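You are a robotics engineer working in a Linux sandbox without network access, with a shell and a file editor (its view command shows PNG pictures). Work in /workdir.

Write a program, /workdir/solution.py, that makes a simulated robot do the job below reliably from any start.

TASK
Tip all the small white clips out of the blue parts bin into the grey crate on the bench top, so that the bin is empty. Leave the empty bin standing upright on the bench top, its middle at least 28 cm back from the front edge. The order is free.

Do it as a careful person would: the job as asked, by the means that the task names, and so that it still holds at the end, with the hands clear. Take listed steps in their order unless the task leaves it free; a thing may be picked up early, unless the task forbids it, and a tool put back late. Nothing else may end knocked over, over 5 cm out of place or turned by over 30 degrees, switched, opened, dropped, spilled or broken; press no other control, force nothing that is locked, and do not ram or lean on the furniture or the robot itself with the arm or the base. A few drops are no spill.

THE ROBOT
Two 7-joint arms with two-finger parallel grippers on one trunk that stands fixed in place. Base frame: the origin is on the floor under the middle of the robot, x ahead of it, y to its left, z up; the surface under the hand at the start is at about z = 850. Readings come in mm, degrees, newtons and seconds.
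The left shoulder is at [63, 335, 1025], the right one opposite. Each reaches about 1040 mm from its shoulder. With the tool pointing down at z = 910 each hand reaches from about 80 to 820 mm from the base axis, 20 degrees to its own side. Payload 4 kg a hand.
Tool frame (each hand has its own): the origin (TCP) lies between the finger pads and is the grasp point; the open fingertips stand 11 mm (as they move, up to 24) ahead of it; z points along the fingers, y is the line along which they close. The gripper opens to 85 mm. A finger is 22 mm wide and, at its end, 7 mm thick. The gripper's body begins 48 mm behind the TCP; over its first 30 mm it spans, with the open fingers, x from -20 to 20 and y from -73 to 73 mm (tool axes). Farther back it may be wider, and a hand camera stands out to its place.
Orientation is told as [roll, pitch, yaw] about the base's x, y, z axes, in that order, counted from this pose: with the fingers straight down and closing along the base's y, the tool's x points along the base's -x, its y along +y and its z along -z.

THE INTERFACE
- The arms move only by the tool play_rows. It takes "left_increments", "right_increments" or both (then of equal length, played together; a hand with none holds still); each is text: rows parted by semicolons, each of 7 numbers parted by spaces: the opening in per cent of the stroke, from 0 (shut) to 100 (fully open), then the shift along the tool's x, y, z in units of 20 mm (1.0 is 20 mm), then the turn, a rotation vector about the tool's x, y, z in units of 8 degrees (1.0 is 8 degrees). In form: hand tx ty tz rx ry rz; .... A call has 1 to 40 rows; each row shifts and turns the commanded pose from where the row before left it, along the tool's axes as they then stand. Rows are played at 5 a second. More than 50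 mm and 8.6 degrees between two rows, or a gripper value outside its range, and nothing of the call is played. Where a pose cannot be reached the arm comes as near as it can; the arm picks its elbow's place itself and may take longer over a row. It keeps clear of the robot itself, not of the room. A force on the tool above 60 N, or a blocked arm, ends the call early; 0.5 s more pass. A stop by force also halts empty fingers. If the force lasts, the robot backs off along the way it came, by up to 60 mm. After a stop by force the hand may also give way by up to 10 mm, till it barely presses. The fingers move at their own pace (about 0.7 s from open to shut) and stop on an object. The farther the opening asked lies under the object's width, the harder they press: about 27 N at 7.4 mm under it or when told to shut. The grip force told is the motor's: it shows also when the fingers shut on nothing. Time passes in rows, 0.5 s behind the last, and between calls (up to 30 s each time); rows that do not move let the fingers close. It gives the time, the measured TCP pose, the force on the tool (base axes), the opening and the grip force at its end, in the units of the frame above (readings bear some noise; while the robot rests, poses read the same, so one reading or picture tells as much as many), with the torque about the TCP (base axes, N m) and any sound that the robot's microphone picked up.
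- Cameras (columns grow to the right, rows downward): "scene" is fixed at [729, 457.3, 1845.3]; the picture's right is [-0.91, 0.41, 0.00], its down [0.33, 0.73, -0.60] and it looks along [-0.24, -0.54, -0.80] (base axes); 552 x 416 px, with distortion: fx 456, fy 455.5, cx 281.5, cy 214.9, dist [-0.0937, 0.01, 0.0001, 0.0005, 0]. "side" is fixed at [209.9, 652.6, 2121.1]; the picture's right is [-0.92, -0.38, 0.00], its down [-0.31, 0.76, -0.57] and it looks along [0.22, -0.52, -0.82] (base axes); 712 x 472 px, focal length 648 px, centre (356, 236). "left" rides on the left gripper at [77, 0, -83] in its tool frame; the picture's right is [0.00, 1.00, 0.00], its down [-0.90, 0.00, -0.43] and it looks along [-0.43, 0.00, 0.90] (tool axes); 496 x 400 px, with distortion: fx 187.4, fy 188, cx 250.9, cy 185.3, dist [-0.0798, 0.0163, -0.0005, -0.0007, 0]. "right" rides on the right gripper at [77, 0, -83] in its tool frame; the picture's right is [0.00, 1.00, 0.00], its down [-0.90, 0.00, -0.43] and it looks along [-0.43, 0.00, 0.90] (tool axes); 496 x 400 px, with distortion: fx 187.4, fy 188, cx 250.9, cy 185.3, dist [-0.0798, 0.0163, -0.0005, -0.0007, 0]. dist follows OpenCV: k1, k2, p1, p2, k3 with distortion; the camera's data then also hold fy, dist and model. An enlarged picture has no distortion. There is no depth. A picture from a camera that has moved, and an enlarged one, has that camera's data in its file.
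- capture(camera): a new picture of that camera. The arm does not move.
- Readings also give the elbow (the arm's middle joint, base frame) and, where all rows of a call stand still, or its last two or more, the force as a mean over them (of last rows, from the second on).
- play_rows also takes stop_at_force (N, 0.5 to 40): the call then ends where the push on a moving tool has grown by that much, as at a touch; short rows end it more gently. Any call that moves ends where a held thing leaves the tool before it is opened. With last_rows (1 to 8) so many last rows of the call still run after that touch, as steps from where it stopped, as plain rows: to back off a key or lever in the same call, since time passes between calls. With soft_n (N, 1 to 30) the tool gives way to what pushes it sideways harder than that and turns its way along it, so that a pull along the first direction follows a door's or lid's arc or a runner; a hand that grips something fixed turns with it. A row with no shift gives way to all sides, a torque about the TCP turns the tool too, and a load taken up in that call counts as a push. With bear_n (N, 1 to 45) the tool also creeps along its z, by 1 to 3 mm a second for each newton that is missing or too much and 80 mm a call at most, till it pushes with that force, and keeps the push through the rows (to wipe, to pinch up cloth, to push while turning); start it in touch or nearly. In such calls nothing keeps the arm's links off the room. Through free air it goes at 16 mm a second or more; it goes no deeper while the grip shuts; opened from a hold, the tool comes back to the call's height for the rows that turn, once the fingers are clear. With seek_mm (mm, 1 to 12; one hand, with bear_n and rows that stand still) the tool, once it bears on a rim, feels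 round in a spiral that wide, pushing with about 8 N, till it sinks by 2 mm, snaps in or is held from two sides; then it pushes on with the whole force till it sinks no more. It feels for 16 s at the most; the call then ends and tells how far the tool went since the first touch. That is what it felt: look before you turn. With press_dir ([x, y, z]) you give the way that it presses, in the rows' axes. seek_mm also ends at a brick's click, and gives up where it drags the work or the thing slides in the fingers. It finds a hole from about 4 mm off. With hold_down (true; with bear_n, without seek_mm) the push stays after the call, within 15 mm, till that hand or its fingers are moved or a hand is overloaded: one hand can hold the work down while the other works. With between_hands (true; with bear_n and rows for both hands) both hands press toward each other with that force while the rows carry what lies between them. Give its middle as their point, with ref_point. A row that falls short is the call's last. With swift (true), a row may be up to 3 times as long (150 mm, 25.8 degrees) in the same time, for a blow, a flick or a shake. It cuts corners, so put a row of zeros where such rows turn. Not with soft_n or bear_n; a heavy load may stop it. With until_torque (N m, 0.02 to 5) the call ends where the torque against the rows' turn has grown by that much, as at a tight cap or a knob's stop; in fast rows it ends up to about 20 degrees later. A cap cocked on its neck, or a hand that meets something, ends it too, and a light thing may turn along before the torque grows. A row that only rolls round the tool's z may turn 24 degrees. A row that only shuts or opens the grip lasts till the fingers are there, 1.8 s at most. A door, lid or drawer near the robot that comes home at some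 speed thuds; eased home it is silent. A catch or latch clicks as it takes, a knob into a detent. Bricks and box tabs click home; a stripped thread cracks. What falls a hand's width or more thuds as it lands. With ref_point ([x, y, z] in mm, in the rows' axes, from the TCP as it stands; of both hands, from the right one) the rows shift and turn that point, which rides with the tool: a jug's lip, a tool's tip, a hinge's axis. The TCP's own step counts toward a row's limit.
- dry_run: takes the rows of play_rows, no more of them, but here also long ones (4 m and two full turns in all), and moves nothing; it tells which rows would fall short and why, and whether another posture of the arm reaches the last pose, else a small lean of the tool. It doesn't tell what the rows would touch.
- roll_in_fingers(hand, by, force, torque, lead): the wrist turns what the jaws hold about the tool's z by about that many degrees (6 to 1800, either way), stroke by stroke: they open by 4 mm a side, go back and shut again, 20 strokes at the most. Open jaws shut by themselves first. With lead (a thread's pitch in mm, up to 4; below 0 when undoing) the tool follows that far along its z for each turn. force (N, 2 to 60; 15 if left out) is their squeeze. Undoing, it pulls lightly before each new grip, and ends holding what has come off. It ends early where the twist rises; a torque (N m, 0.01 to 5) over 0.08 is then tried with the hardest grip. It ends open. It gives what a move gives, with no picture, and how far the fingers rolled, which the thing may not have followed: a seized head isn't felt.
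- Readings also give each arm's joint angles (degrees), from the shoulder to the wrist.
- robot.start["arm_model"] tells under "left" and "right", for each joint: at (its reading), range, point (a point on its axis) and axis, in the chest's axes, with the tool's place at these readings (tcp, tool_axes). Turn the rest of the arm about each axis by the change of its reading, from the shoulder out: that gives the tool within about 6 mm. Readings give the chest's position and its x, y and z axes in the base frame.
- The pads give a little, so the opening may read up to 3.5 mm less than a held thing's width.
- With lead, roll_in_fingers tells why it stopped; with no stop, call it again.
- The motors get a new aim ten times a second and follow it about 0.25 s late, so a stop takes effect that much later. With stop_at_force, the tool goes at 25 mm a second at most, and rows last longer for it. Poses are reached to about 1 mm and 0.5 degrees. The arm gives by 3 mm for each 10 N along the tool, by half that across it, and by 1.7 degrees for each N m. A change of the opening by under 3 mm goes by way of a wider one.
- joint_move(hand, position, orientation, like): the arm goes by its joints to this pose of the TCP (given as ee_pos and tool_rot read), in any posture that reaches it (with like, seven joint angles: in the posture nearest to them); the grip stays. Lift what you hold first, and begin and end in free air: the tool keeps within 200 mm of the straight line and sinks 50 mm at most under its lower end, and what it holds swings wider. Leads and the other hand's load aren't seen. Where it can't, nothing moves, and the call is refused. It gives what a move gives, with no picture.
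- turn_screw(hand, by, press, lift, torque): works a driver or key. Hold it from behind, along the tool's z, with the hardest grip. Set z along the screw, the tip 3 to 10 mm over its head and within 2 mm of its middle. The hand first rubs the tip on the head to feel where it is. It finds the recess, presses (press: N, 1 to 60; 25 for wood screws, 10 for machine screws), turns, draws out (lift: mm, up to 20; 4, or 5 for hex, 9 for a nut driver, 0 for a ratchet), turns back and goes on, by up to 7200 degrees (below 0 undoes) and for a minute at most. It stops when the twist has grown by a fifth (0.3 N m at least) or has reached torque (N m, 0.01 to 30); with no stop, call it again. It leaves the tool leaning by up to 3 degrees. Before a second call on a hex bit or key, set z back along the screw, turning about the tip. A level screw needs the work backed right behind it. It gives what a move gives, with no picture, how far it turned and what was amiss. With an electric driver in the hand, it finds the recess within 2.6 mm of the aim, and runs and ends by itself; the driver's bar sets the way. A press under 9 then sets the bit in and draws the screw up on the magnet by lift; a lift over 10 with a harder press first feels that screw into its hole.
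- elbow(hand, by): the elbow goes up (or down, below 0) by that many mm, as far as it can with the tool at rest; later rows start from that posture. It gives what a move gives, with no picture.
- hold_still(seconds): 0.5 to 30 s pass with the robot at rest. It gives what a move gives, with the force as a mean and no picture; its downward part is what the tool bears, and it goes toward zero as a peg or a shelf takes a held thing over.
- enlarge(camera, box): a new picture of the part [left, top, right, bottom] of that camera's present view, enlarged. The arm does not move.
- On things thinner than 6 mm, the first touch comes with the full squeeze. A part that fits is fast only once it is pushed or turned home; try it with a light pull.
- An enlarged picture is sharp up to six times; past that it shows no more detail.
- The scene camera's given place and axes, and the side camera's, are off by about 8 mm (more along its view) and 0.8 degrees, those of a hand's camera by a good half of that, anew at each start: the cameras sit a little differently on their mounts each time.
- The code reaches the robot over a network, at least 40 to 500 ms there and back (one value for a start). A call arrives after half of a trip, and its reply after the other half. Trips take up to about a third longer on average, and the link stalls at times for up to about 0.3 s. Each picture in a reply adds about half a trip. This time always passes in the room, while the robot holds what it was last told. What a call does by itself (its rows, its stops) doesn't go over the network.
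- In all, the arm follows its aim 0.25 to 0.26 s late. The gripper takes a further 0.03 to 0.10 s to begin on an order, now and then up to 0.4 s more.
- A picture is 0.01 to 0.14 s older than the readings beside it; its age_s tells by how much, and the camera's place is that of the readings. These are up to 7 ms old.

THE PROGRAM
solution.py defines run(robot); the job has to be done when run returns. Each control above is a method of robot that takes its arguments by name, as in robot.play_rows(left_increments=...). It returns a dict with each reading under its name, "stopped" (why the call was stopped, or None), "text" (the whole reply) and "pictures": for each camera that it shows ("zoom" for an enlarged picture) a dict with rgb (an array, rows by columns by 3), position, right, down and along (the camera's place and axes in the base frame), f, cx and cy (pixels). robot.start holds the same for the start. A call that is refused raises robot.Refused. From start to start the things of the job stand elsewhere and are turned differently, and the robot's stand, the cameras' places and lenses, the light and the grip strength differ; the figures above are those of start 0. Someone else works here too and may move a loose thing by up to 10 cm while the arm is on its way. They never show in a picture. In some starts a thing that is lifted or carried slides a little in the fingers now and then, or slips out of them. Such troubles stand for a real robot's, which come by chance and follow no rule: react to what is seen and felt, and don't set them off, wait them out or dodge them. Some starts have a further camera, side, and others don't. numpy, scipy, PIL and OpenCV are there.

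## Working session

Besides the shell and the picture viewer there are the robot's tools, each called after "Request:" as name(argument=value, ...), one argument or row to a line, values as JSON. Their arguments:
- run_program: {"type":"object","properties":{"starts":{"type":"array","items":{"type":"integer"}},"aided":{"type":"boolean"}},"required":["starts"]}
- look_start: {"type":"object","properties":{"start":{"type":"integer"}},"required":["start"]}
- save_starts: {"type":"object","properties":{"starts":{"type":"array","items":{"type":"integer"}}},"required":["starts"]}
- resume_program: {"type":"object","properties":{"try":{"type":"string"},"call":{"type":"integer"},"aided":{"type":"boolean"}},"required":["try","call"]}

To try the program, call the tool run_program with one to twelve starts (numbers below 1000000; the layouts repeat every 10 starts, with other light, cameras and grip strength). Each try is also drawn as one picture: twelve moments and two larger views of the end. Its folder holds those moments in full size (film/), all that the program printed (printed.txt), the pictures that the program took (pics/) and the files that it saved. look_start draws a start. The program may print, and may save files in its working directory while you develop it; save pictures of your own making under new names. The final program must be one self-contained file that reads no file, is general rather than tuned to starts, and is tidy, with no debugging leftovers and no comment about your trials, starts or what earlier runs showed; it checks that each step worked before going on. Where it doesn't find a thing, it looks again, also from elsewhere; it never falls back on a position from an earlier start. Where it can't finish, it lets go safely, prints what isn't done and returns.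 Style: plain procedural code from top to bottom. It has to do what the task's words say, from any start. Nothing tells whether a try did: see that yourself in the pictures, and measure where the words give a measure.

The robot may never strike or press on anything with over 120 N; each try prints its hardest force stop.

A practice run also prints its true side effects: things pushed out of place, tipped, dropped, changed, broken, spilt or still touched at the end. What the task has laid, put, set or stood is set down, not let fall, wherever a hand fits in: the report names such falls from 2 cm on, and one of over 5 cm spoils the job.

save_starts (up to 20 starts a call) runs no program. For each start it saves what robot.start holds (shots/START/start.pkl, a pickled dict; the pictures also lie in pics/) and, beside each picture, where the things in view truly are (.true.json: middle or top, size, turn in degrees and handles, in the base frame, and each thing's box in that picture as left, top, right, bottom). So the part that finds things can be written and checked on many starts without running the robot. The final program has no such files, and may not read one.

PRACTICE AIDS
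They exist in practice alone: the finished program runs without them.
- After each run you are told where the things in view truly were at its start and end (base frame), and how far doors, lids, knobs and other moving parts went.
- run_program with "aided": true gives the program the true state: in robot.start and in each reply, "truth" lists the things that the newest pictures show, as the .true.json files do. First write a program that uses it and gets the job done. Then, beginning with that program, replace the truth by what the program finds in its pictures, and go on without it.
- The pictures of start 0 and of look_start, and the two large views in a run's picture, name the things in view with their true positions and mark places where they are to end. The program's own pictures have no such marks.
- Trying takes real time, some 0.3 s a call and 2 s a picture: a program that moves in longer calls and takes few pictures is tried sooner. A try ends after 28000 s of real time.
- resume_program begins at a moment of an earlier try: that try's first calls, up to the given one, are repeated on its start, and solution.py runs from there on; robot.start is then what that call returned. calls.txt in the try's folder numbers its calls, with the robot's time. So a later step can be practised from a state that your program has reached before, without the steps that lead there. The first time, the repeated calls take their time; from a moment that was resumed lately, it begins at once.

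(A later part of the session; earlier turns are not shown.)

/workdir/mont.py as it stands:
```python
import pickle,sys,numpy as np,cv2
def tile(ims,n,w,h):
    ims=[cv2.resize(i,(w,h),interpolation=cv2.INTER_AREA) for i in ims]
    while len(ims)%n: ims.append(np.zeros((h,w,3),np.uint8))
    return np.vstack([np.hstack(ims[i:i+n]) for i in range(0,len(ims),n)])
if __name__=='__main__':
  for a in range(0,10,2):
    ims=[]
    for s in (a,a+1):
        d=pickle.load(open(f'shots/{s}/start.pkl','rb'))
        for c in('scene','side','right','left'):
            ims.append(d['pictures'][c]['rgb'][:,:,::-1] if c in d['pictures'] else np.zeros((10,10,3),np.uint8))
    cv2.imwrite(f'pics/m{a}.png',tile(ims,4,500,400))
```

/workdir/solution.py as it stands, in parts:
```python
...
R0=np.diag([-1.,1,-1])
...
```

View /workdir/runs/002_start0/film.png

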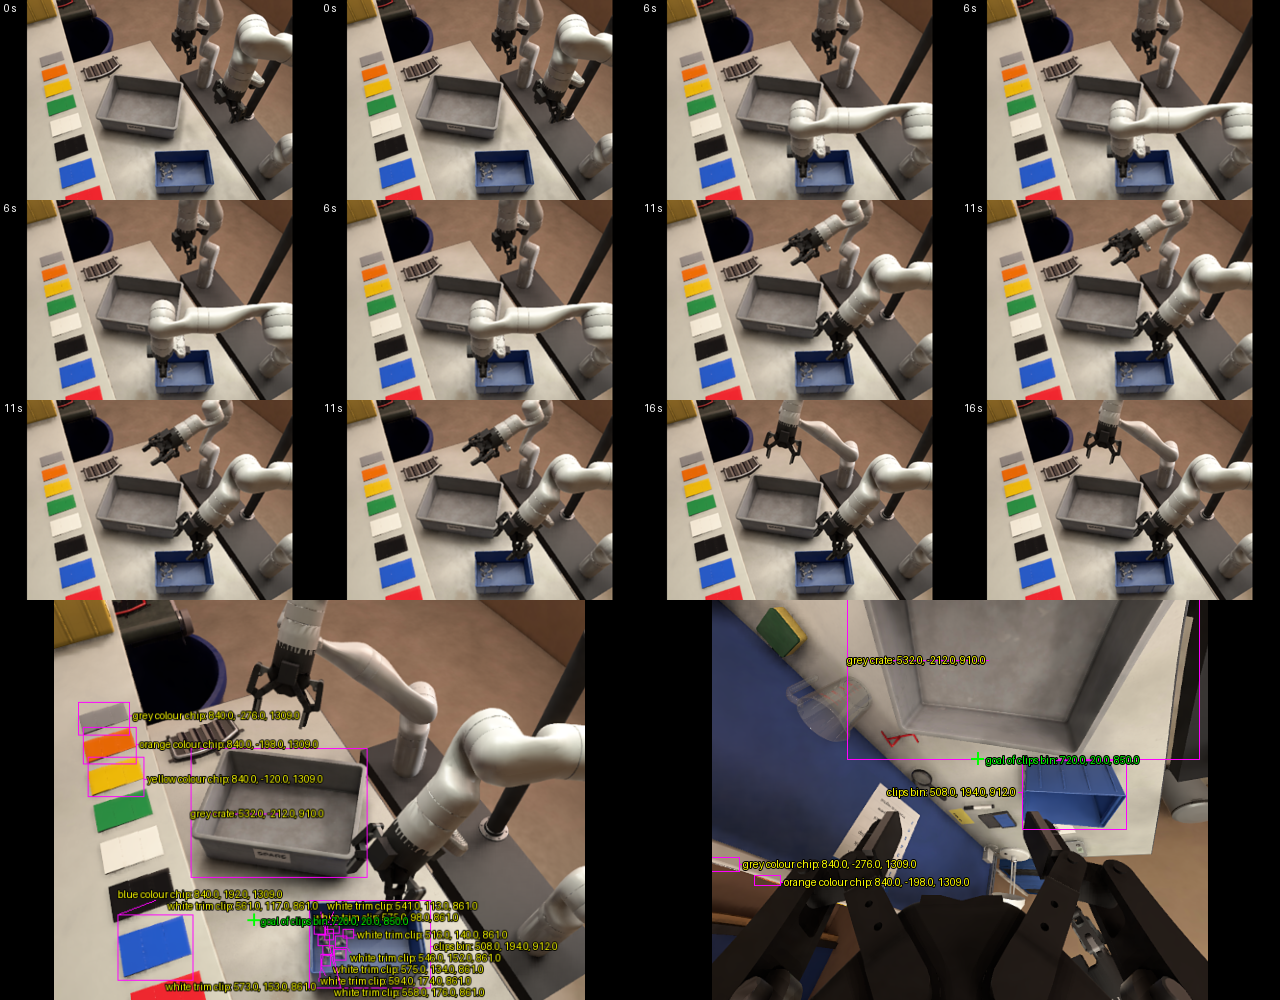

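```bash
cd /workdir; python3 -c "
import cv2,glob
from mont import tile
ims=[cv2.imread(f) for f in sorted(glob.glob('runs/002_start0/pics/*zoom.png'))]
print([i.shape for i in ims])
cv2.imwrite('pics/z.png',tile(ims,3,600,600))"; cat runs/002_start0/pics/005_zoom.json
```

```text
[(472, 712, 3), (417, 552, 3), (394, 496, 3), (394, 496, 3), (394, 496, 3)]
{"position": [409.5, 192.8, 1233.5], "right": [0.0005, 1.0, -0.0006], "down": [0.9039, -0.0001, 0.4278], "along": [0.4278, -0.0008, -0.9039], "f": 346.6, "cx": 249.2, "cy": 328.5, "age_s": 0.105}
```

View /workdir/pics/z.png

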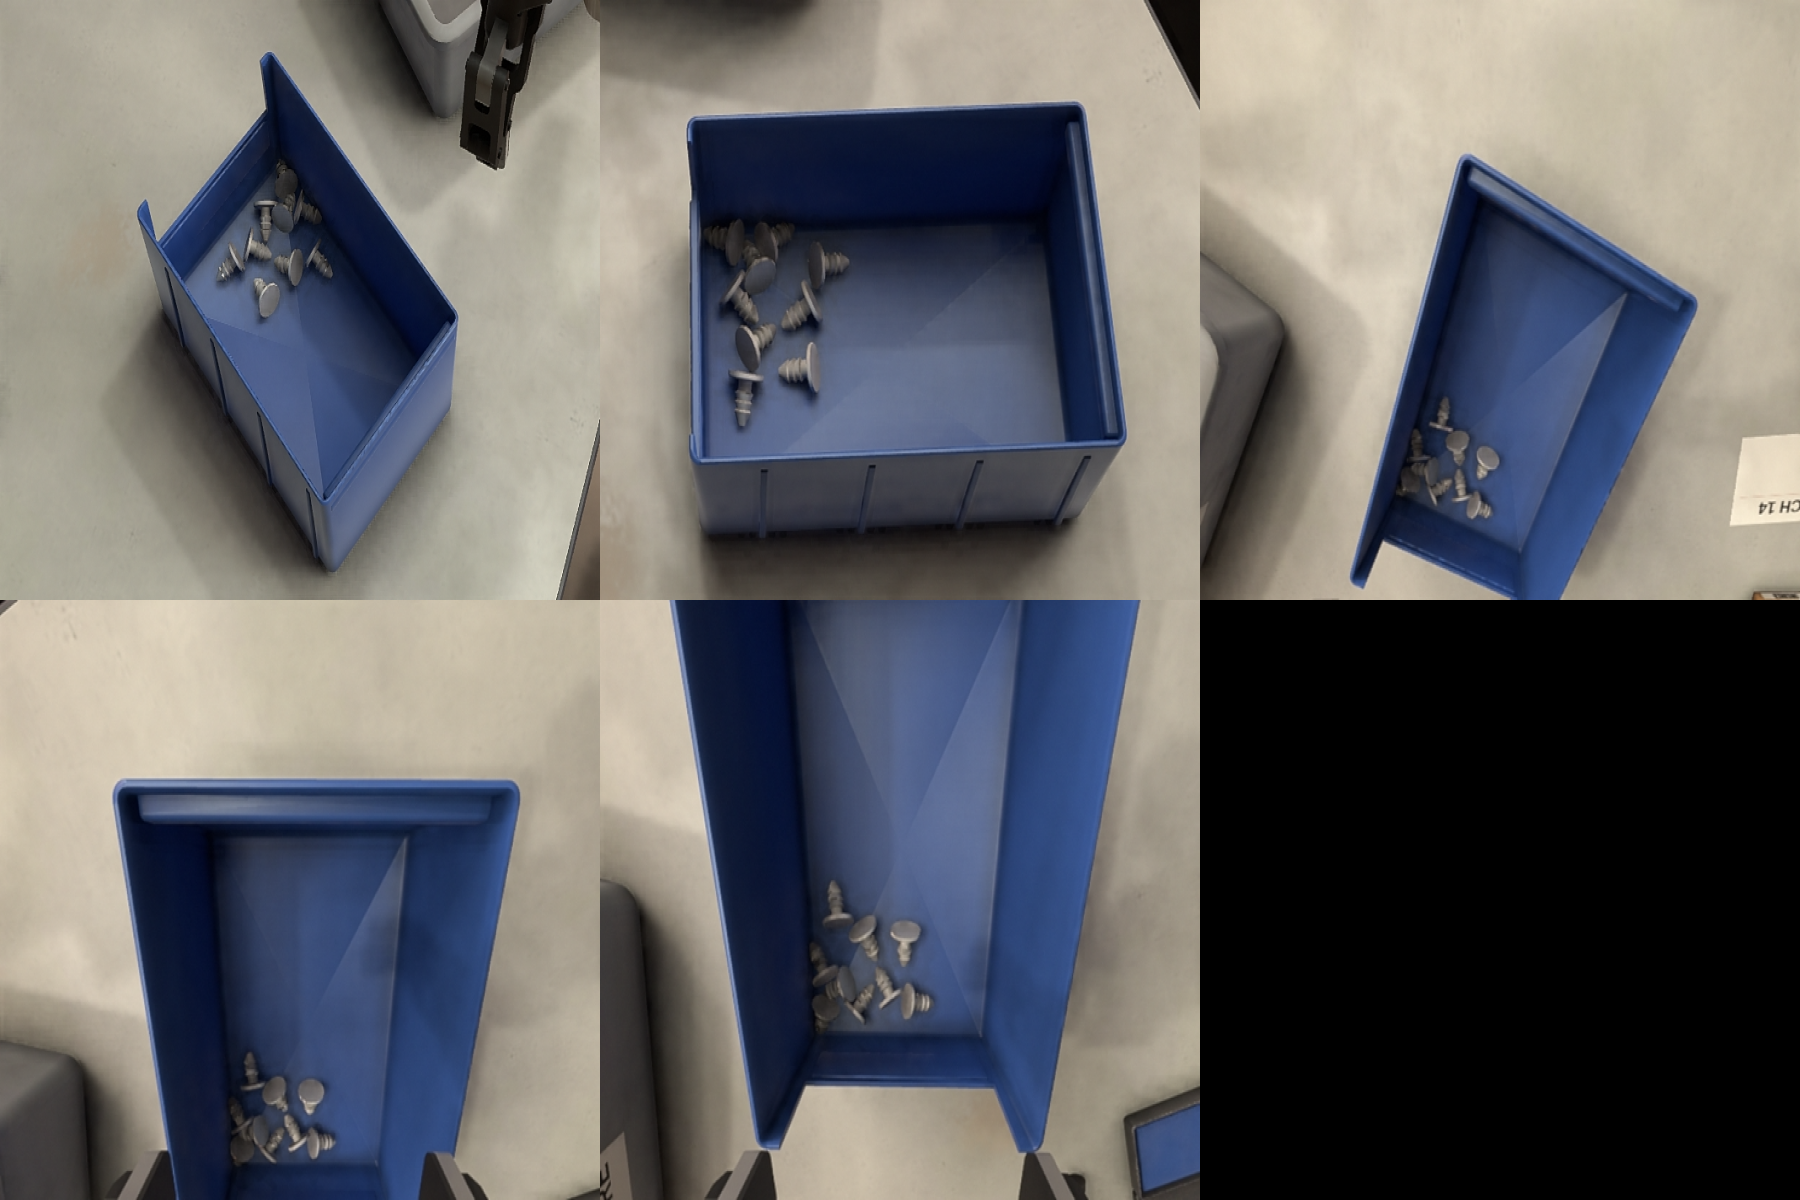

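```bash
cd /workdir; cat > kin.py <<'E'
import numpy as np
from scipy.spatial.transform import Rotation as Rot
DOWN=np.diag([-1.,1,-1])
def turn(axis,deg):
    a=np.asarray(axis,float); return Rot.from_rotvec(a/np.linalg.norm(a)*deg,degrees=True).as_matrix()
def frame(R,p):
    T=np.eye(4); T[:3,:3]=R; T[:3,3]=p; return T
def standing(x,y,h,z=850): return frame(turn([0,0,1],h),[x,y,z])
def tool_pose(r,h):
    return frame(Rot.from_euler('xyz',r[h+'_tool_rot'],degrees=True).as_matrix()@DOWN,r[h+'_ee_pos'])
def arm_of(start,hand):
    m=start['arm_model'][hand]; C=np.array(start['chest axes']).T; o=np.array(start['chest position'])
    ax=np.array(m['axis'])@C.T; ax/=np.linalg.norm(ax,axis=1,keepdims=True)
    R=Rot.from_matrix(C@np.array(m['tool_axes']).T).as_matrix()
    return dict(at=np.array(m['at']),lim=np.array(m['range']),pt=np.array(m['point'])@C.T+o,ax=ax,tool=frame(R,C@m['tcp']+o))
def forward(arm,q):
    n=len(q); R=np.tile(np.eye(3),(n,1,1)); t=np.zeros((n,3)); pts=[];axs=[]
    for j in range(7):
        p=R@arm['pt'][j]+t; pts.append(p); axs.append(R@arm['ax'][j])
        R=R@Rot.from_rotvec(np.outer(np.radians(q[:,j]-arm['at'][j]),arm['ax'][j])).as_matrix()
        t=p-R@arm['pt'][j]
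    return R@arm['tool'][:3,:3],R@arm['tool'][:3,3]+t,np.stack(pts,1),np.stack(axs,1)
def follow(arm,q,T,iters=4,centre=0.0):
    q=q.copy(); lim=arm['lim']
    for _ in range(iters):
        R,p,pts,axs=forward(arm,q)
        e=np.hstack([(T[:,:3,3]-p)/300,Rot.from_matrix(T[:,:3,:3]@R.transpose(0,2,1)).as_rotvec()])
        J=np.concatenate([np.cross(axs,p[:,None]-pts)/300,axs],2).transpose(0,2,1)
        Ji=J.transpose(0,2,1)@np.linalg.inv(J@J.transpose(0,2,1)+1e-3*np.eye(6))
        push=np.radians(np.clip(lim[:,0]+25-q,0,None)-np.clip(q-lim[:,1]+25,0,None))*centre
        dq=np.degrees((Ji@(e[...,None]-J@push[...,None]))[...,0]+push)
        dq*=np.minimum(1,20/(np.abs(dq).max(1,keepdims=True)+1e-9))
        q=np.clip(q+dq,lim[:,0],lim[:,1])
    R,p,pts,axs=forward(arm,q)
    err=np.linalg.norm(T[:,:3,3]-p,axis=1)+300*Rot.from_matrix(T[:,:3,:3]@R.transpose(0,2,1)).magnitude()
    return q,err,pts
def grasp_back(sig,a,d=20,v=0):
    s,c=np.sin(np.radians(a)),np.cos(np.radians(a))
    z=np.array([0,sig*s,-c]); x=np.array([0,sig*c,s])
    return frame(np.c_[x,np.cross(z,x),z],[-116,-sig*v,125-d*c])
def grasp_side(sig,a,d=20,u=-40):
    s,c=np.sin(np.radians(a)),np.cos(np.radians(a))
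    z=np.array([s,0,-c]); x=np.array([c,0,s])
    return frame(np.c_[x,np.cross(z,x),z],[u,sig*73.5,125-d*c])
def tipped(phi,theta):
    return turn([-np.sin(np.radians(phi)),np.cos(np.radians(phi)),0],theta)
LAY=[(508,194,67,532,-212,146,720),(589,259,79,654,-187,82,770),(650,209,111,625,-182,130,770),(589,166,105,582,-233,10,770),(665,194,90,611,-146,-109,770),(554,171,-65,569,-229,99,770),(564,142,-83,650,-230,-90,720),(495,234,-114,584,-145,47,720),(623,297,-124,701,-79,78,820),(668,66,67,528,-262,-7,720)]
E
cat > study.py <<'E'
from kin import *
import pickle
np.set_printoptions(precision=0,suppress=True,linewidth=200)
st=pickle.load(open('shots/0/start.pkl','rb')); arm=arm_of(st,'left')
def hd(v): return np.degrees(np.arctan2(v[1],v[0]))
def path(B0,G,phi,th,head,crate,direction):
    # swing-twist path of the tool
    T0=B0@G
    Rb=tipped(phi,th); z=Rb@G[:3,2]
    Rb=turn([0,0,1],head-hd(z))@Rb; R1=Rb@G[:3,:3]; R0=T0[:3,:3]
    ax=np.cross(R0[:,2],R1[:,2]); sw=np.degrees(np.arccos(R0[:,2]@R1[:,2]))
    tw=hd(((turn(ax,sw)@R0).T@R1)[:,0]); 
    tw=tw%360 if direction>0 else tw%360-360
    lip=np.array([117,np.sin(np.radians(phi))*75,65])
    out=[];gs=[]
    for s in np.linspace(0,1,5): 
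        T=T0.copy(); T[2,3]+=150*s; out.append(T)
    p0=(B0@np.r_[lip,1])[:3]+[0,0,150]
    for s in np.linspace(0,1,30):
        R=turn(ax,sw*s)@R0@turn([0,0,1],tw*s); Rb=R@G[:3,:3].T
        k=min(1,s/0.5); L=p0*(1-k)+np.r_[crate,1065-100*max(0,2*s-1)]*k
        out.append(frame(R,L+Rb@(G[:3,3]-lip))); gs.append(-Rb[2])
    return np.array(out),np.array(gs),tw,sw
for li,(bx,by,byaw,cx,cy,cyaw,_) in enumerate(LAY):
    B0=standing(bx,by,byaw-90); C=[];P=[]
    Gs=[('back',sg,a,grasp_back(sg,a,v=20),sg*ph) for sg in(1,-1) for a in (45,) for ph in (45,)]+[('side',sg,a,grasp_side(sg,a),0) for sg in(1,-1) for a in (45,15,0)]+[('back',sg,0,grasp_back(sg,0),0) for sg in (1,-1)]
    for name,sg,a,G,phi in Gs:
        for head in range(-135,1,15):
            for dr in(1,-1):
                T,gs,tw,sw=path(B0,G,phi,130,head,[cx,cy],dr)
                if abs(tw)>220 or gs[:,0].min()<-0.3: continue
                for seed in ([30,10,0,70,0,100,0],[30,10,0,70,120,-100,0],[30,10,0,70,-120,-100,0],[-20,40,-60,80,0,80,0],[-20,40,-60,80,150,-80,0],[-20,40,-60,80,-150,-80,0]):
                  for j7 in (-100,100):
                    C.append((name,sg,a,head,round(tw),round(sw)));P.append((T,seed[:6]+[j7]))
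    T=np.array([p[0] for p in P]); q=np.array([p[1] for p in P],float)
    q,err,_=follow(arm,q,T[:,0],30,0.1); q0=q.copy(); worst=err; marg=np.full(len(q),999.); jump=np.zeros(len(q)); low=np.full(len(q),9999.)
    for k in range(T.shape[1]):
        q1,err,pts=follow(arm,q,T[:,k],3,0.05); jump=np.maximum(jump,np.abs(q1-q).max(1)); q=q1
        worst=np.maximum(worst,err); marg=np.minimum(marg,np.minimum(q-arm['lim'][:,0],arm['lim'][:,1]-q).min(1)); low=np.minimum(low,pts[:,3:,2].min(1))
    print('layout',li,len(q))
    for key in sorted({c[:3] for c in C}):
        idx=[i for i,c in enumerate(C) if c[:3]==key and worst[i]<3 and jump[i]<20]
        if idx:
            i=max(idx,key=lambda i:min(marg[i],30)-jump[i]); print('  ',C[i],len(idx),'marg %.0f jump %.0f low %.0f'%(marg[i],jump[i],low[i]),q0[i],q[i])
E
time python3 study.py
```

```text
layout 0 1308
   ('back', -1, 0, -105, -98, 130) 10 marg 32 jump 7 low 919 [-24.  19. -49. 110.  16.  59.  81.] [-13.  91. -68.  69. -60.  77.  42.]
   ('back', -1, 45, -90, -156, 53) 10 marg 25 jump 8 low 1061 [-51.  45. -58.  99.  -5.  71. 112.] [ -1.  71. -44.  47. -61.  63. -36.]
   ('back', 1, 0, -105, -98, 130) 10 marg 30 jump 7 low 919 [ -27.   20.  -54.  109.   19.   60. -102.] [ -14.   94.  -73.   68.  -55.   74. -140.]
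   ('back', 1, 45, -30, 194, 98) 14 marg 22 jump 7 low 1061 [  49.   25.   -3.  111.   41.   75. -141.] [ 81.  46.  -8.  94. 122.  77.   4.]
   ('side', -1, 0, -90, -113, 130) 15 marg 30 jump 7 low 861 [  9.  23. -23.  97.  10.  62. -13.] [ -8.  92. -58.  71. -77.  75. -25.]
   ('side', -1, 15, -105, -121, 112) 20 marg 33 jump 8 low 928 [  6.  14. -25. 112.  12.  41. -15.] [ -0.  86. -49.  45. -66.  83. -58.]
   ('side', -1, 45, -105, -137, 81) 10 marg 4 jump 20 low 1061 [-24.  12. -60. 141. -52. -21.  49.] [-160.  -68. -147.   47. -111.  107.  -70.]
   ('side', 1, 0, -105, -98, 130) 19 marg 29 jump 7 low 861 [ -9.  25. -22.  94.  10.  63.   7.] [ -7.  85. -47.  83. -77.  88. -25.]
   ('side', 1, 15, -105, -121, 112) 27 marg 34 jump 7 low 928 [-17.  17. -26. 109.   5.  42.  13.] [-13.  77. -48.  87. -70.  75. -32.]
   ('side', 1, 45, -90, 213, 70) 9 marg 6 jump 17 low 962 [ -60.   20.  -64.  136. -167.    6. -166.] [ -25.   99. -109.  112. -100.  -27.   11.]
layout 1 1296
   ('back', -1, 0, -90, -101, 130) 17 marg 30 jump 7 low 919 [ -4.  21. -14.  99.   6.  61.  89.] [-11.  82. -48.  67. -84.  85.  53.]
   ('back', -1, 45, -75, -157, 54) 19 marg 26 jump 8 low 1061 [-52.  48. -54.  90.  -6.  72. 108.] [ -7.  72. -45.  46. -63.  53. -34.]
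   ('back', 1, 0, -90, -101, 130) 17 marg 20 jump 7 low 919 [ -26.   28.  -48.   98.   22.   64. -107.] [ -18.  101.  -86.   67.  -47.   60. -138.]
   ('back', 1, 45, -30, 204, 106) 12 marg 22 jump 8 low 1061 [  41.   32.    5.   98.   38.   76. -133.] [ 72.  45.  -0.  95. 133.  65.  -5.]
   ('side', -1, 0, -90, -101, 130) 12 marg 25 jump 9 low 860 [11. 30. -8. 84.  4. 66. -8.] [  2.  95. -47.  33. -83.  87. -52.]
   ('side', -1, 15, -90, -123, 111) 25 marg 38 jump 9 low 928 [  6.  21. -14. 101.  10.  44. -14.] [ -5.  88. -52.  43. -67.  75. -55.]
   ('side', 1, 0, -90, -101, 130) 15 marg 24 jump 7 low 861 [-3. 31. -3. 82.  1. 67. 11.] [ -5.  82. -39.  80. -91.  91. -20.]
   ('side', 1, 15, -105, -110, 115) 39 marg 30 jump 7 low 928 [-16.  23. -18.  99.   5.  45.   8.] [ -8.  82. -45.  57. -68.  87. -53.]
   ('side', 1, 45, -105, -129, 89) 18 marg 17 jump 11 low 1061 [-45.  20. -43. 128.   2.  -6.  18.] [-12.  70. -51.  57. -40.  73. -73.]
layout 2 1284
   ('back', -1, 0, -90, -69, 130) 20 marg 23 jump 7 low 919 [  7.  33. -19.  81.  11.  68.  42.] [-18.  88. -63.  75. -72.  73.  56.]
   ('back', -1, 45, -75, -145, 49) 19 marg 36 jump 8 low 1052 [-54.  68. -95. 109.  54.  44.  20.] [-16.  87. -92.  56.  -3.  35. -58.]
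   ('back', 1, 0, -90, -69, 130) 27 marg 14 jump 7 low 919 [  24.   31.    9.   82.   -5.   68. -125.] [  -3.   72.  -25.   76. -102.  102. -123.]
   ('side', -1, 0, -75, -84, 130) 10 marg 4 jump 14 low 861 [ 18.  46.  -2.  53.   2.  81. -41.] [-15.  97. -67.  75. -77.  65. -14.]
   ('side', -1, 15, -90, -93, 119) 25 marg 31 jump 7 low 928 [ 28.  38.   6.  71.   8.  60. -48.] [ -6.  82. -41.  54. -80.  79. -47.]
   ('side', -1, 45, 0, 190, 44) 44 marg 39 jump 6 low 1061 [ 63.  37.  41.  98.  28.  27. -78.] [ 94.  44.  29. 105.  92.  60.  32.]
   ('side', 1, 0, -90, -69, 130) 28 marg 22 jump 7 low 861 [  7.  34.  -1.  76.   0.  70. -28.] [ -6.  81. -38.  86. -92.  92. -15.]
   ('side', 1, 15, 0, 194, 101) 40 marg 36 jump 7 low 928 [ 30.  27.  28.  93.  -7.  49. -24.] [90. 74. 31. 69. 94. 81. 35.]
   ('side', 1, 45, -90, -114, 101) 70 marg 27 jump 10 low 998 [ -5.  26. -39. 118. -92. -47.  62.] [ -28.   95. -104.   94. -139.  -31.   51.]
layout 3 1320
   ('back', -1, 0, -105, -60, 130) 17 marg 27 jump 7 low 919 [ 11.  27. -20.  91.  10.  64.  41.] [ -4.  88. -57.  52. -70.  87.  36.]
   ('back', -1, 45, -75, -147, 49) 20 marg 28 jump 7 low 1051 [-54.  67. -98. 117.  54.  43.  17.] [-15.  87. -93.  67.  -3.  23. -57.]
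   ('back', 1, 0, -90, -75, 130) 23 marg 13 jump 8 low 919 [  29.   25.    6.   92.   -3.   63. -127.] [   1.   71.  -27.   83. -104.  100. -114.]
   ('side', -1, 0, -90, -75, 130) 18 marg 17 jump 8 low 861 [ 23.  39.  -6.  67.   4.  74. -43.] [ -2.  93. -57.  56. -77.  78. -35.]
   ('side', -1, 15, -90, -99, 118) 31 marg 36 jump 8 low 928 [ 28.  32.  -6.  82.  17.  57. -56.] [-10.  88. -64.  64. -63.  60. -42.]
   ('side', -1, 45, 0, 187, 42) 48 marg 39 jump 6 low 1061 [ 65.  29.  28. 106.  51.  31. -99.] [88. 45. 11. 96. 90. 74. 40.]
   ('side', 1, 0, -105, -60, 130) 26 marg 26 jump 7 low 861 [  5.  29. -11.  87.   6.  65. -32.] [ -2.  87. -46.  70. -78.  90. -34.]
   ('side', 1, 15, -105, -83, 122) 28 marg 38 jump 7 low 928 [ 11.  21.  -9. 101.  16.  47. -43.] [ -7.  78. -46.  75. -72.  79. -40.]
   ('side', 1, 45, -120, -85, 116) 71 marg 19 jump 11 low 1061 [ -10.   25.  -54.  126.   91.   53. -123.] [ -3.  85. -85.  36.  -2.  87. -92.]
layout 4 1320
   ('back', -1, 0, -90, -90, 130) 18 marg 23 jump 7 low 919 [  2.  33. -22.  81.  12.  68.  65.] [-20.  82. -53.  80. -78.  82.  59.]
   ('back', -1, 45, -75, -153, 51) 19 marg 40 jump 7 low 1061 [-42.  48. -53.  89. -11.  58.  95.] [-15.  67. -47.  62. -68.  52. -25.]
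   ('back', 1, 0, -90, -90, 130) 20 marg 18 jump 7 low 919 [  -7.   37.  -39.   80.   23.   71. -124.] [ -26.   97.  -79.   79.  -55.   62. -130.]
   ('back', 1, 45, -75, -71, 137) 7 marg 6 jump 11 low 1061 [ 64.  65.  72.  63. 165. -92.  84.] [  66.   43.   57.  135.   44. -110.  111.]
   ('side', -1, 0, -90, -90, 130) 18 marg 9 jump 12 low 861 [ 17.  45.  -8.  57.   5.  79. -23.] [ -8.  91. -51.  54. -78.  86. -42.]
   ('side', -1, 15, -90, -113, 114) 28 marg 37 jump 8 low 928 [ 19.  35.  -8.  78.  13.  55. -31.] [-12.  82. -45.  60. -74.  78. -45.]
   ('side', -1, 45, 0, 180, 40) 49 marg 28 jump 6 low 1061 [ 62.  31.  45. 111.  -5.   5. -25.] [118.  60.  72. 114.  78.  26.  31.]
   ('side', 1, 0, -90, -90, 130) 17 marg 16 jump 8 low 861 [ 4. 39. -5. 67.  3. 74. -8.] [-10.  80. -38.  91. -89.  93. -13.]
   ('side', 1, 15, 0, 180, 100) 33 marg 39 jump 9 low 928 [ 24.  30.  26.  87. -16.  51.   6.] [95. 72. 37. 79. 91. 78. 29.]
   ('side', 1, 45, -15, -173, 42) 8 marg 23 jump 19 low 1061 [-22.  27. -43. 118. -76. -26.  76.] [  50.   49.  -41.  106.  -56.  -94. -137.]
layout 5 1296
   ('back', -1, 0, -30, 55, 130) 18 marg 6 jump 13 low 919 [ 18.  46.  19.  55. 167. -81.  62.] [103.  75.  52. 118. 116.  89.  59.]
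   ('back', 1, 0, -60, 85, 130) 14 marg 6 jump 13 low 919 [  3.  47. -18.  54.  13.  81.  47.] [-11.  95. -69. 119.  66. -73. 142.]
   ('back', 1, 45, -30, 133, 58) 28 marg 29 jump 6 low 1061 [-48.  73. -93.  87.  52.  54.  32.] [ 60.  55. -39.  89. 138.  88.  18.]
   ('side', -1, 0, 0, 25, 130) 12 marg 21 jump 8 low 861 [ 11.  31.   3.  82.  -2.  67. 148.] [94. 77. 34. 89. 95. 96. 14.]
   ('side', -1, 15, -60, 109, 115) 18 marg 4 jump 8 low 928 [ -11.   44.  -32.   66. -168.  -87.  -42.] [ -17.   92.  -70.  112. -121.   55.   43.]
   ('side', 1, 0, -75, 100, 130) 25 marg 9 jump 11 low 861 [  11.   46.  -22.   57. -165.  -79.  -54.] [-11. 110. -77. 107. -91.  51.  31.]
layout 6 1236
   ('back', 1, 45, -15, 118, 78) 20 marg 31 jump 6 low 1061 [-33.  78. -97.  66.  48.  71.  52.] [ 64.  67. -34.  54. 132.  81.  34.]
   ('side', -1, 0, 0, 7, 130) 18 marg 16 jump 11 low 861 [  8.  36.  -7.  72.   4.  72. 158.] [89. 81. 42. 83. 96. 87. 13.]
   ('side', 1, 0, -15, 22, 130) 12 marg 6 jump 14 low 861 [ 23.  46.  -4.  55.   3.  80. 147.] [101. 109.  93.  73.  57.  44.  18.]
layout 7 1212
   ('back', -1, 0, -60, 36, 130) 8 marg 14 jump 10 low 919 [  -6.   45.  -43.   68.   30.   78. -101.] [-23.  90. -64. 124.  72. -74. -48.]
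   ('back', 1, 0, -60, 36, 130) 9 marg 15 jump 10 low 919 [ -4.  43. -38.  68.  25.  77.  82.] [-25.  96. -69. 124.  73. -66. 135.]
   ('back', 1, 45, 0, 86, 110) 8 marg 4 jump 8 low 1061 [ -27.   69.  -70.   51. -163.  -92.  -87.] [  74.   66.  -17.   47.  -68.  -89. -145.]
   ('side', -1, 0, -75, 51, 130) 13 marg 21 jump 12 low 861 [  17.   31.   20.   83.  -11.   68. -152.] [ -10.   80.  -37.   87. -100.   92.   -8.]
   ('side', -1, 15, -15, -14, 130) 15 marg 1 jump 10 low 928 [ 21.  43.  28.  65. 168. -89.  28.] [112.  93.  73. 128. 118.  48. -46.]
   ('side', 1, 0, -75, 51, 130) 22 marg 15 jump 11 low 861 [ -16.   50.  -77.   87. -131.  -82.  -39.] [-20.  98. -62. 111. -90.  65.  22.]
   ('side', 1, 15, -30, 9, 130) 15 marg 4 jump 11 low 928 [ 34.  39.  22.  71. 169. -87.  11.] [108.  77.  57. 123. 124.  73. -37.]
layout 8 1200
   ('side', 1, 0, -15, -19, 130) 18 marg 14 jump 9 low 861 [ 28.  41.  34.  68. 158. -77.  37.] [ 97. 103.  77.  98.  93.  54. -23.]
layout 9 1308
   ('back', -1, 0, -105, -98, 130) 18 marg 17 jump 8 low 919 [  5.  41. -36.  71.  24.  75.  73.] [ -8.  94. -73.  66. -57.  72.  42.]
   ('back', -1, 45, -90, -156, 53) 10 marg 21 jump 7 low 1061 [-22.  58. -52.  66.  -3.  77.  98.] [  4.  73. -44.  43. -60.  59. -37.]
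   ('back', 1, 0, -105, -98, 130) 23 marg 16 jump 8 low 919 [   2.   43.  -42.   71.   28.   76. -110.] [  -9.   97.  -80.   66.  -50.   68. -141.]
   ('back', 1, 45, -30, 194, 98) 11 marg 12 jump 8 low 1061 [  49.   48.    3.   66.   38.   88. -122.] [ 86.  50.  -3.  83. 118.  71.   9.]
   ('side', -1, 15, -105, -121, 112) 37 marg 35 jump 9 low 928 [ 23.  38. -15.  73.  15.  56. -17.] [  5.  88. -51.  41. -65.  80. -59.]
   ('side', -1, 45, 0, 170, 45) 42 marg 33 jump 10 low 1061 [ 47.  27.  19. 109. -30.   1.  19.] [121.  62.  64.  92.  48.  45.  61.]
   ('side', 1, 15, -105, -121, 112) 41 marg 36 jump 8 low 928 [  8.  38. -13.  73.   8.  55.   1.] [ -8.  79. -51.  85. -72.  71. -31.]
   ('side', 1, 45, -120, -126, 91) 25 marg 37 jump 8 low 1061 [  2.  28. -16. 108.  27.   1. -17.] [ -3.  72. -54.  55. -35.  79. -75.]
real	0m8.473s
user	0m8.519s
sys	0m0.060s
```

```bash
cd /workdir; cat > exp_body.py <<'E'

def hd(v): return np.degrees(np.arctan2(v[1],v[0]))
def between(A,B,step=30,ang=6):
    rv=Rot.from_matrix(A[:3,:3].T@B[:3,:3]).as_rotvec(degrees=True)
    n=int(max(1,np.ceil(np.linalg.norm(B[:3,3]-A[:3,3])/step),np.ceil(np.linalg.norm(rv)/ang)))
    return [frame(A[:3,:3]@Rot.from_rotvec(rv*i/n,degrees=True).as_matrix(),A[:3,3]+(B[:3,3]-A[:3,3])*i/n) for i in range(1,n+1)]
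def rows_of(T,path,g,step=30,ang=6):
    out=[]
    for W in path:
        for N in between(T,W,step,ang):
            D=np.linalg.inv(T)@N
            out.append(' '.join('%.4f'%v for v in [g,*(D[:3,3]/20),*(Rot.from_matrix(D[:3,:3]).as_rotvec(degrees=True)/8)])); T=N
    return out
def rpy(T): return Rot.from_matrix(T[:3,:3]@DOWN).as_euler('xyz',degrees=True).tolist()
def path(B0,G,phi,th,head,crate,direction):
    T0=B0@G
    Rb=tipped(phi,th); z=Rb@G[:3,2]
    Rb=turn([0,0,1],head-hd(z))@Rb; R1=Rb@G[:3,:3]; R0=T0[:3,:3]
    ax=np.cross(R0[:,2],R1[:,2]); sw=np.degrees(np.arccos(R0[:,2]@R1[:,2]))
    tw=hd(((turn(ax,sw)@R0).T@R1)[:,0]); 
    tw=tw%360 if direction>0 else tw%360-360
    lip=np.array([117,np.sin(np.radians(phi))*75,65])
    out=[];gs=[]
    p0=(B0@np.r_[lip,1])[:3]+[0,0,170]
    for s in np.linspace(0,1,31):
        R=turn(ax,sw*s)@R0@turn([0,0,1],tw*s); Rb=R@G[:3,:3].T
        k=min(1,s/0.4); L=p0*(1-k)+np.r_[crate,1085-100*max(0,2*s-1)]*k
        out.append(frame(R,L+Rb@(G[:3,3]-lip))); gs.append(-Rb[2])
    return out,gs
def run(robot):
    np.set_printoptions(precision=2,suppress=True,linewidth=200)
    r=robot.start; H='left'
    th={t['name']:t for t in r['truth']}
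    b=th['clips bin']; c=th['grey crate']
    B0=standing(*b['centre'][:2],b['yaw']-90)
    def show(tag):
        print(tag,r['time'],r['stopped'],r[H+'_ee_pos'],'F',r[H+'_contact_force'],'T',r[H+'_torque'],'w',r[H+'_gripper_width'],r[H+'_grip_force'],r[H+'_joint angles'],[k+':'+str(v) for k,v in r.items() if 'reach' in k or 'sound' in k or 'heard' in k])
    def go(P,g,step=30,ang=6,**kw):
        nonlocal r
        rw=rows_of(tool_pose(r,H),P,g,step,ang)
        for i in range(0,len(rw),40): r=robot.play_rows(**{H+'_increments':';'.join(rw[i:i+40])},**kw)
    def look(cam='scene'):
        s=robot.capture(camera=cam)
        for t in s['truth']:
            if 'bin' in t['name']: print('   ',t)
        print('    clips',[t['centre'] for t in s['truth'] if 'white trim' in t['name']])
    # park right
    T=tool_pose(r,'right'); W=T.copy(); W[:3,3]=[330,-520,1230]
    r=robot.play_rows(right_increments=';'.join(rows_of(T,[W],100)))
    G,phi,head,dr,like=CASE
    T0=B0@G; up=lambda T,z:frame(T[:3,:3],T[:3,3]+[0,0,z])
    pre=up(T0,100)
    r=robot.joint_move(hand=H,position=pre[:3,3].tolist(),orientation=rpy(pre),like=like); show('pre')
    look('left')
    r=robot.hold_still(seconds=2); show('empty')
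    go([T0],60,step=15,stop_at_force=8); show('at')
    go([T0],0); go([T0],0); show('shut'); look('left')
    go([up(T0,30)],0,step=8); show('lift'); r=robot.hold_still(seconds=2); show('weigh'); look('left')
    P,gs=path(B0,G,phi,140,head,c['centre'][:2],dr)
    go([P[0]],0,step=20); show('up')
    go(P[1:13],0); show('over'); look(); look('left')
    for i in range(13,31,2):
        go(P[i:i+2],0,ang=3); show('tip %.0f %s'%(np.degrees(np.arccos(-gs[i+1][2])),gs[i+1])); look('left')
    look();look('side')
    go(P[::-1],0); show('back'); look('left')
    go([up(T0,20)],0); go([up(T0,-15)],0,step=3,stop_at_force=4); show('down')
    go([tool_pose(r,H)],60); go([pre],60); show('off'); look('left')
E
(cat kin.py; echo "CASE=(grasp_back(-1,45,v=20),-45,-90,-1,[-51,45,-58,99,-5,71,112])"; cat exp_body.py) > solution.py
```

```text
(no output)
```

Request:
run_program(
  starts=[0],
  aided=true,
)

```text
start 0: the program ran to its end; ended at 65 s after 43 calls; force stops 0; side effects: none; picture: runs/003_start0/film.png
truly, at the start (base frame, mm): clips bin middle [508.0, 194.0, 912.0], turned 67.0 degrees; grey crate middle [532.0, -212.0, 910.0], turned 146.0 degrees; white trim clip middle [575.0, 98.0, 861.0], turned 36.0 degrees; white trim clip middle [575.0, 134.0, 861.0], turned -147.0 degrees; white trim clip middle [541.0, 113.0, 861.0], turned -49.0 degrees; white trim clip middle [546.0, 152.0, 861.0], turned 60.0 degrees; white trim clip middle [561.0, 117.0, 861.0], turned 177.0 degrees; white trim clip middle [594.0, 174.0, 861.0], turned 165.0 degrees; white trim clip middle [516.0, 140.0, 861.0], turned -168.0 degrees; white trim clip middle [558.0, 176.0, 861.0], turned -125.0 degrees; white trim clip middle [573.0, 153.0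, 861.0], turned -46.0 degrees; checking bench top [720.0, 20.0, 850.0], turned -90.0 degrees
truly, at the end (base frame, mm): clips bin middle [509.0, 194.0, 912.0], turned 67.0 degrees; grey crate middle [532.0, -212.0, 910.0], turned 146.0 degrees; white trim clip middle [592.0, -226.0, 861.0], turned -22.0 degrees; white trim clip middle [580.0, -156.0, 861.0], turned -117.0 degrees; white trim clip middle [601.0, -190.0, 865.0], turned -66.0 degrees; white trim clip middle [485.0, -225.0, 861.0], turned -52.0 degrees; white trim clip middle [555.0, -135.0, 865.0], turned 57.0 degrees; white trim clip middle [527.0, -243.0, 865.0], turned -98.0 degrees; white trim clip middle [536.0, -134.0, 861.0], turned 162.0 degrees; white trim clip middle [572.0, -263.0, 861.0], turned 180.0 degrees; checking bench top [720.0, 20.0, 850.0], turned -90.0 degrees; batch card middle [570.0, 490.0, 850.0], turned -86.0 degrees; rubber stamp middle [690.0, 500.0, 889.0], turned -90.0 degrees
truly, parts that move: bench scale tare button slides from 0 (shut) to 2 (open) mm: -0 at the start, -0 to -0 on the way, -0 at the end
.3 [-1.7, 78.2, -45.3, 43.3, -65.9, 67.7, -35.6] []
    {'name': 'clips bin', 'centre': [619.0, -158.0, 1064.0], 'size': [150.0, 235.0, 125.0], 'yaw': 112.0, 'tilt': 141, 'foot_top_z': [930.0, 1198.0], 'handles': [[517.0, -170.0, 1012.0]]}
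    clips [[592.0, -226.0, 861.0], [580.0, -156.0, 861.0], [686.0, -194.0, 861.0], [601.0, -190.0, 865.0], [485.0, -225.0, 861.0], [555.0, -135.0, 865.0], [527.0, -243.0, 865.0], [536.0, -134.0, 861.0], [572.0, -263.0, 861.0]]
    {'name': 'clips bin', 'centre': [619.0, -158.0, 1064.0], 'size': [150.0, 235.0, 125.0], 'yaw': 112.0, 'tilt': 141, 'foot_top_z': [930.0, 1198.0], 'handles': [[517.0, -170.0, 1012.0]]}
    clips [[592.0, -226.0, 861.0], [580.0, -156.0, 861.0], [686.0, -194.0, 861.0], [601.0, -190.0, 865.0], [485.0, -225.0, 861.0], [555.0, -135.0, 865.0], [527.0, -243.0, 865.0], [536.0, -134.0, 861.0], [572.0, -263.0, 861.0]]
    {'name': 'clips bin', 'centre': [618.0, -158.0, 1064.0], 'size': [150.0, 235.0, 125.0], 'yaw': 112.0, 'tilt': 141, 'foot_top_z': [930.0, 1198.0], 'handles': [[517.0, -170.0, 1012.0]]}
    clips [[580.0, -156.0, 861.0], [485.0, -225.0, 861.0], [555.0, -135.0, 865.0], [527.0, -243.0, 865.0], [536.0, -134.0, 861.0]]
back 57.2 None [406.6, 257.4, 1131.9] F [-0.8, 0.5, -3.6] T [0.21, 0.31, 0.02] w 3.3 22.5 [-53.7, 32.6, -63.3, 81.4, -14.7, 95.2, 104.2] []
    {'name': 'clips bin', 'centre': [503.0, 193.0, 1079.0], 'size': [150.0, 235.0, 125.0], 'yaw': 67.0, 'tilt': 2, 'foot_top_z': [1011.0, 1146.0], 'handles': [[609.0, 149.0, 1077.0]]}
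    clips [[592.0, -226.0, 861.0], [580.0, -156.0, 861.0], [485.0, -225.0, 861.0], [555.0, -135.0, 865.0], [527.0, -243.0, 865.0], [536.0, -134.0, 861.0], [572.0, -263.0, 861.0]]
down 61.7 stopped in row 9 (left hand): the force on the tool changed by as much as was asked; the commanded pose now lies on the row's line, as far along as the tool got [410.6, 258.7, 961.4] F [-0.6, 0.2, -1.6] T [0.03, -0.01, -0.03] w 2.9 22.2 [-51.3, 44.5, -57.0, 98.9, -6.2, 71.1, 114.2] []
off 64.3 None [408.7, 258.6, 1061.3] F [0.4, 0.5, -0.8] T [-0.01, -0.01, -0.01] w 50.6 0.0 [-53.1, 36.4, -61.1, 89.7, -11.2, 85.4, 108.5] []
    {'name': 'clips bin', 'centre': [509.0, 194.0, 912.0], 'size': [150.0, 235.0, 125.0], 'yaw': 67.0, 'tilt': 0, 'foot_top_z': [850.0, 975.0], 'handles': [[614.0, 150.0, 915.0]]}
    clips [[592.0, -226.0, 861.0], [580.0, -156.0, 861.0], [485.0, -225.0, 861.0], [555.0, -135.0, 865.0], [527.0, -243.0, 865.0], [536.0, -134.0, 861.0], [572.0, -263.0, 861.0]]
```

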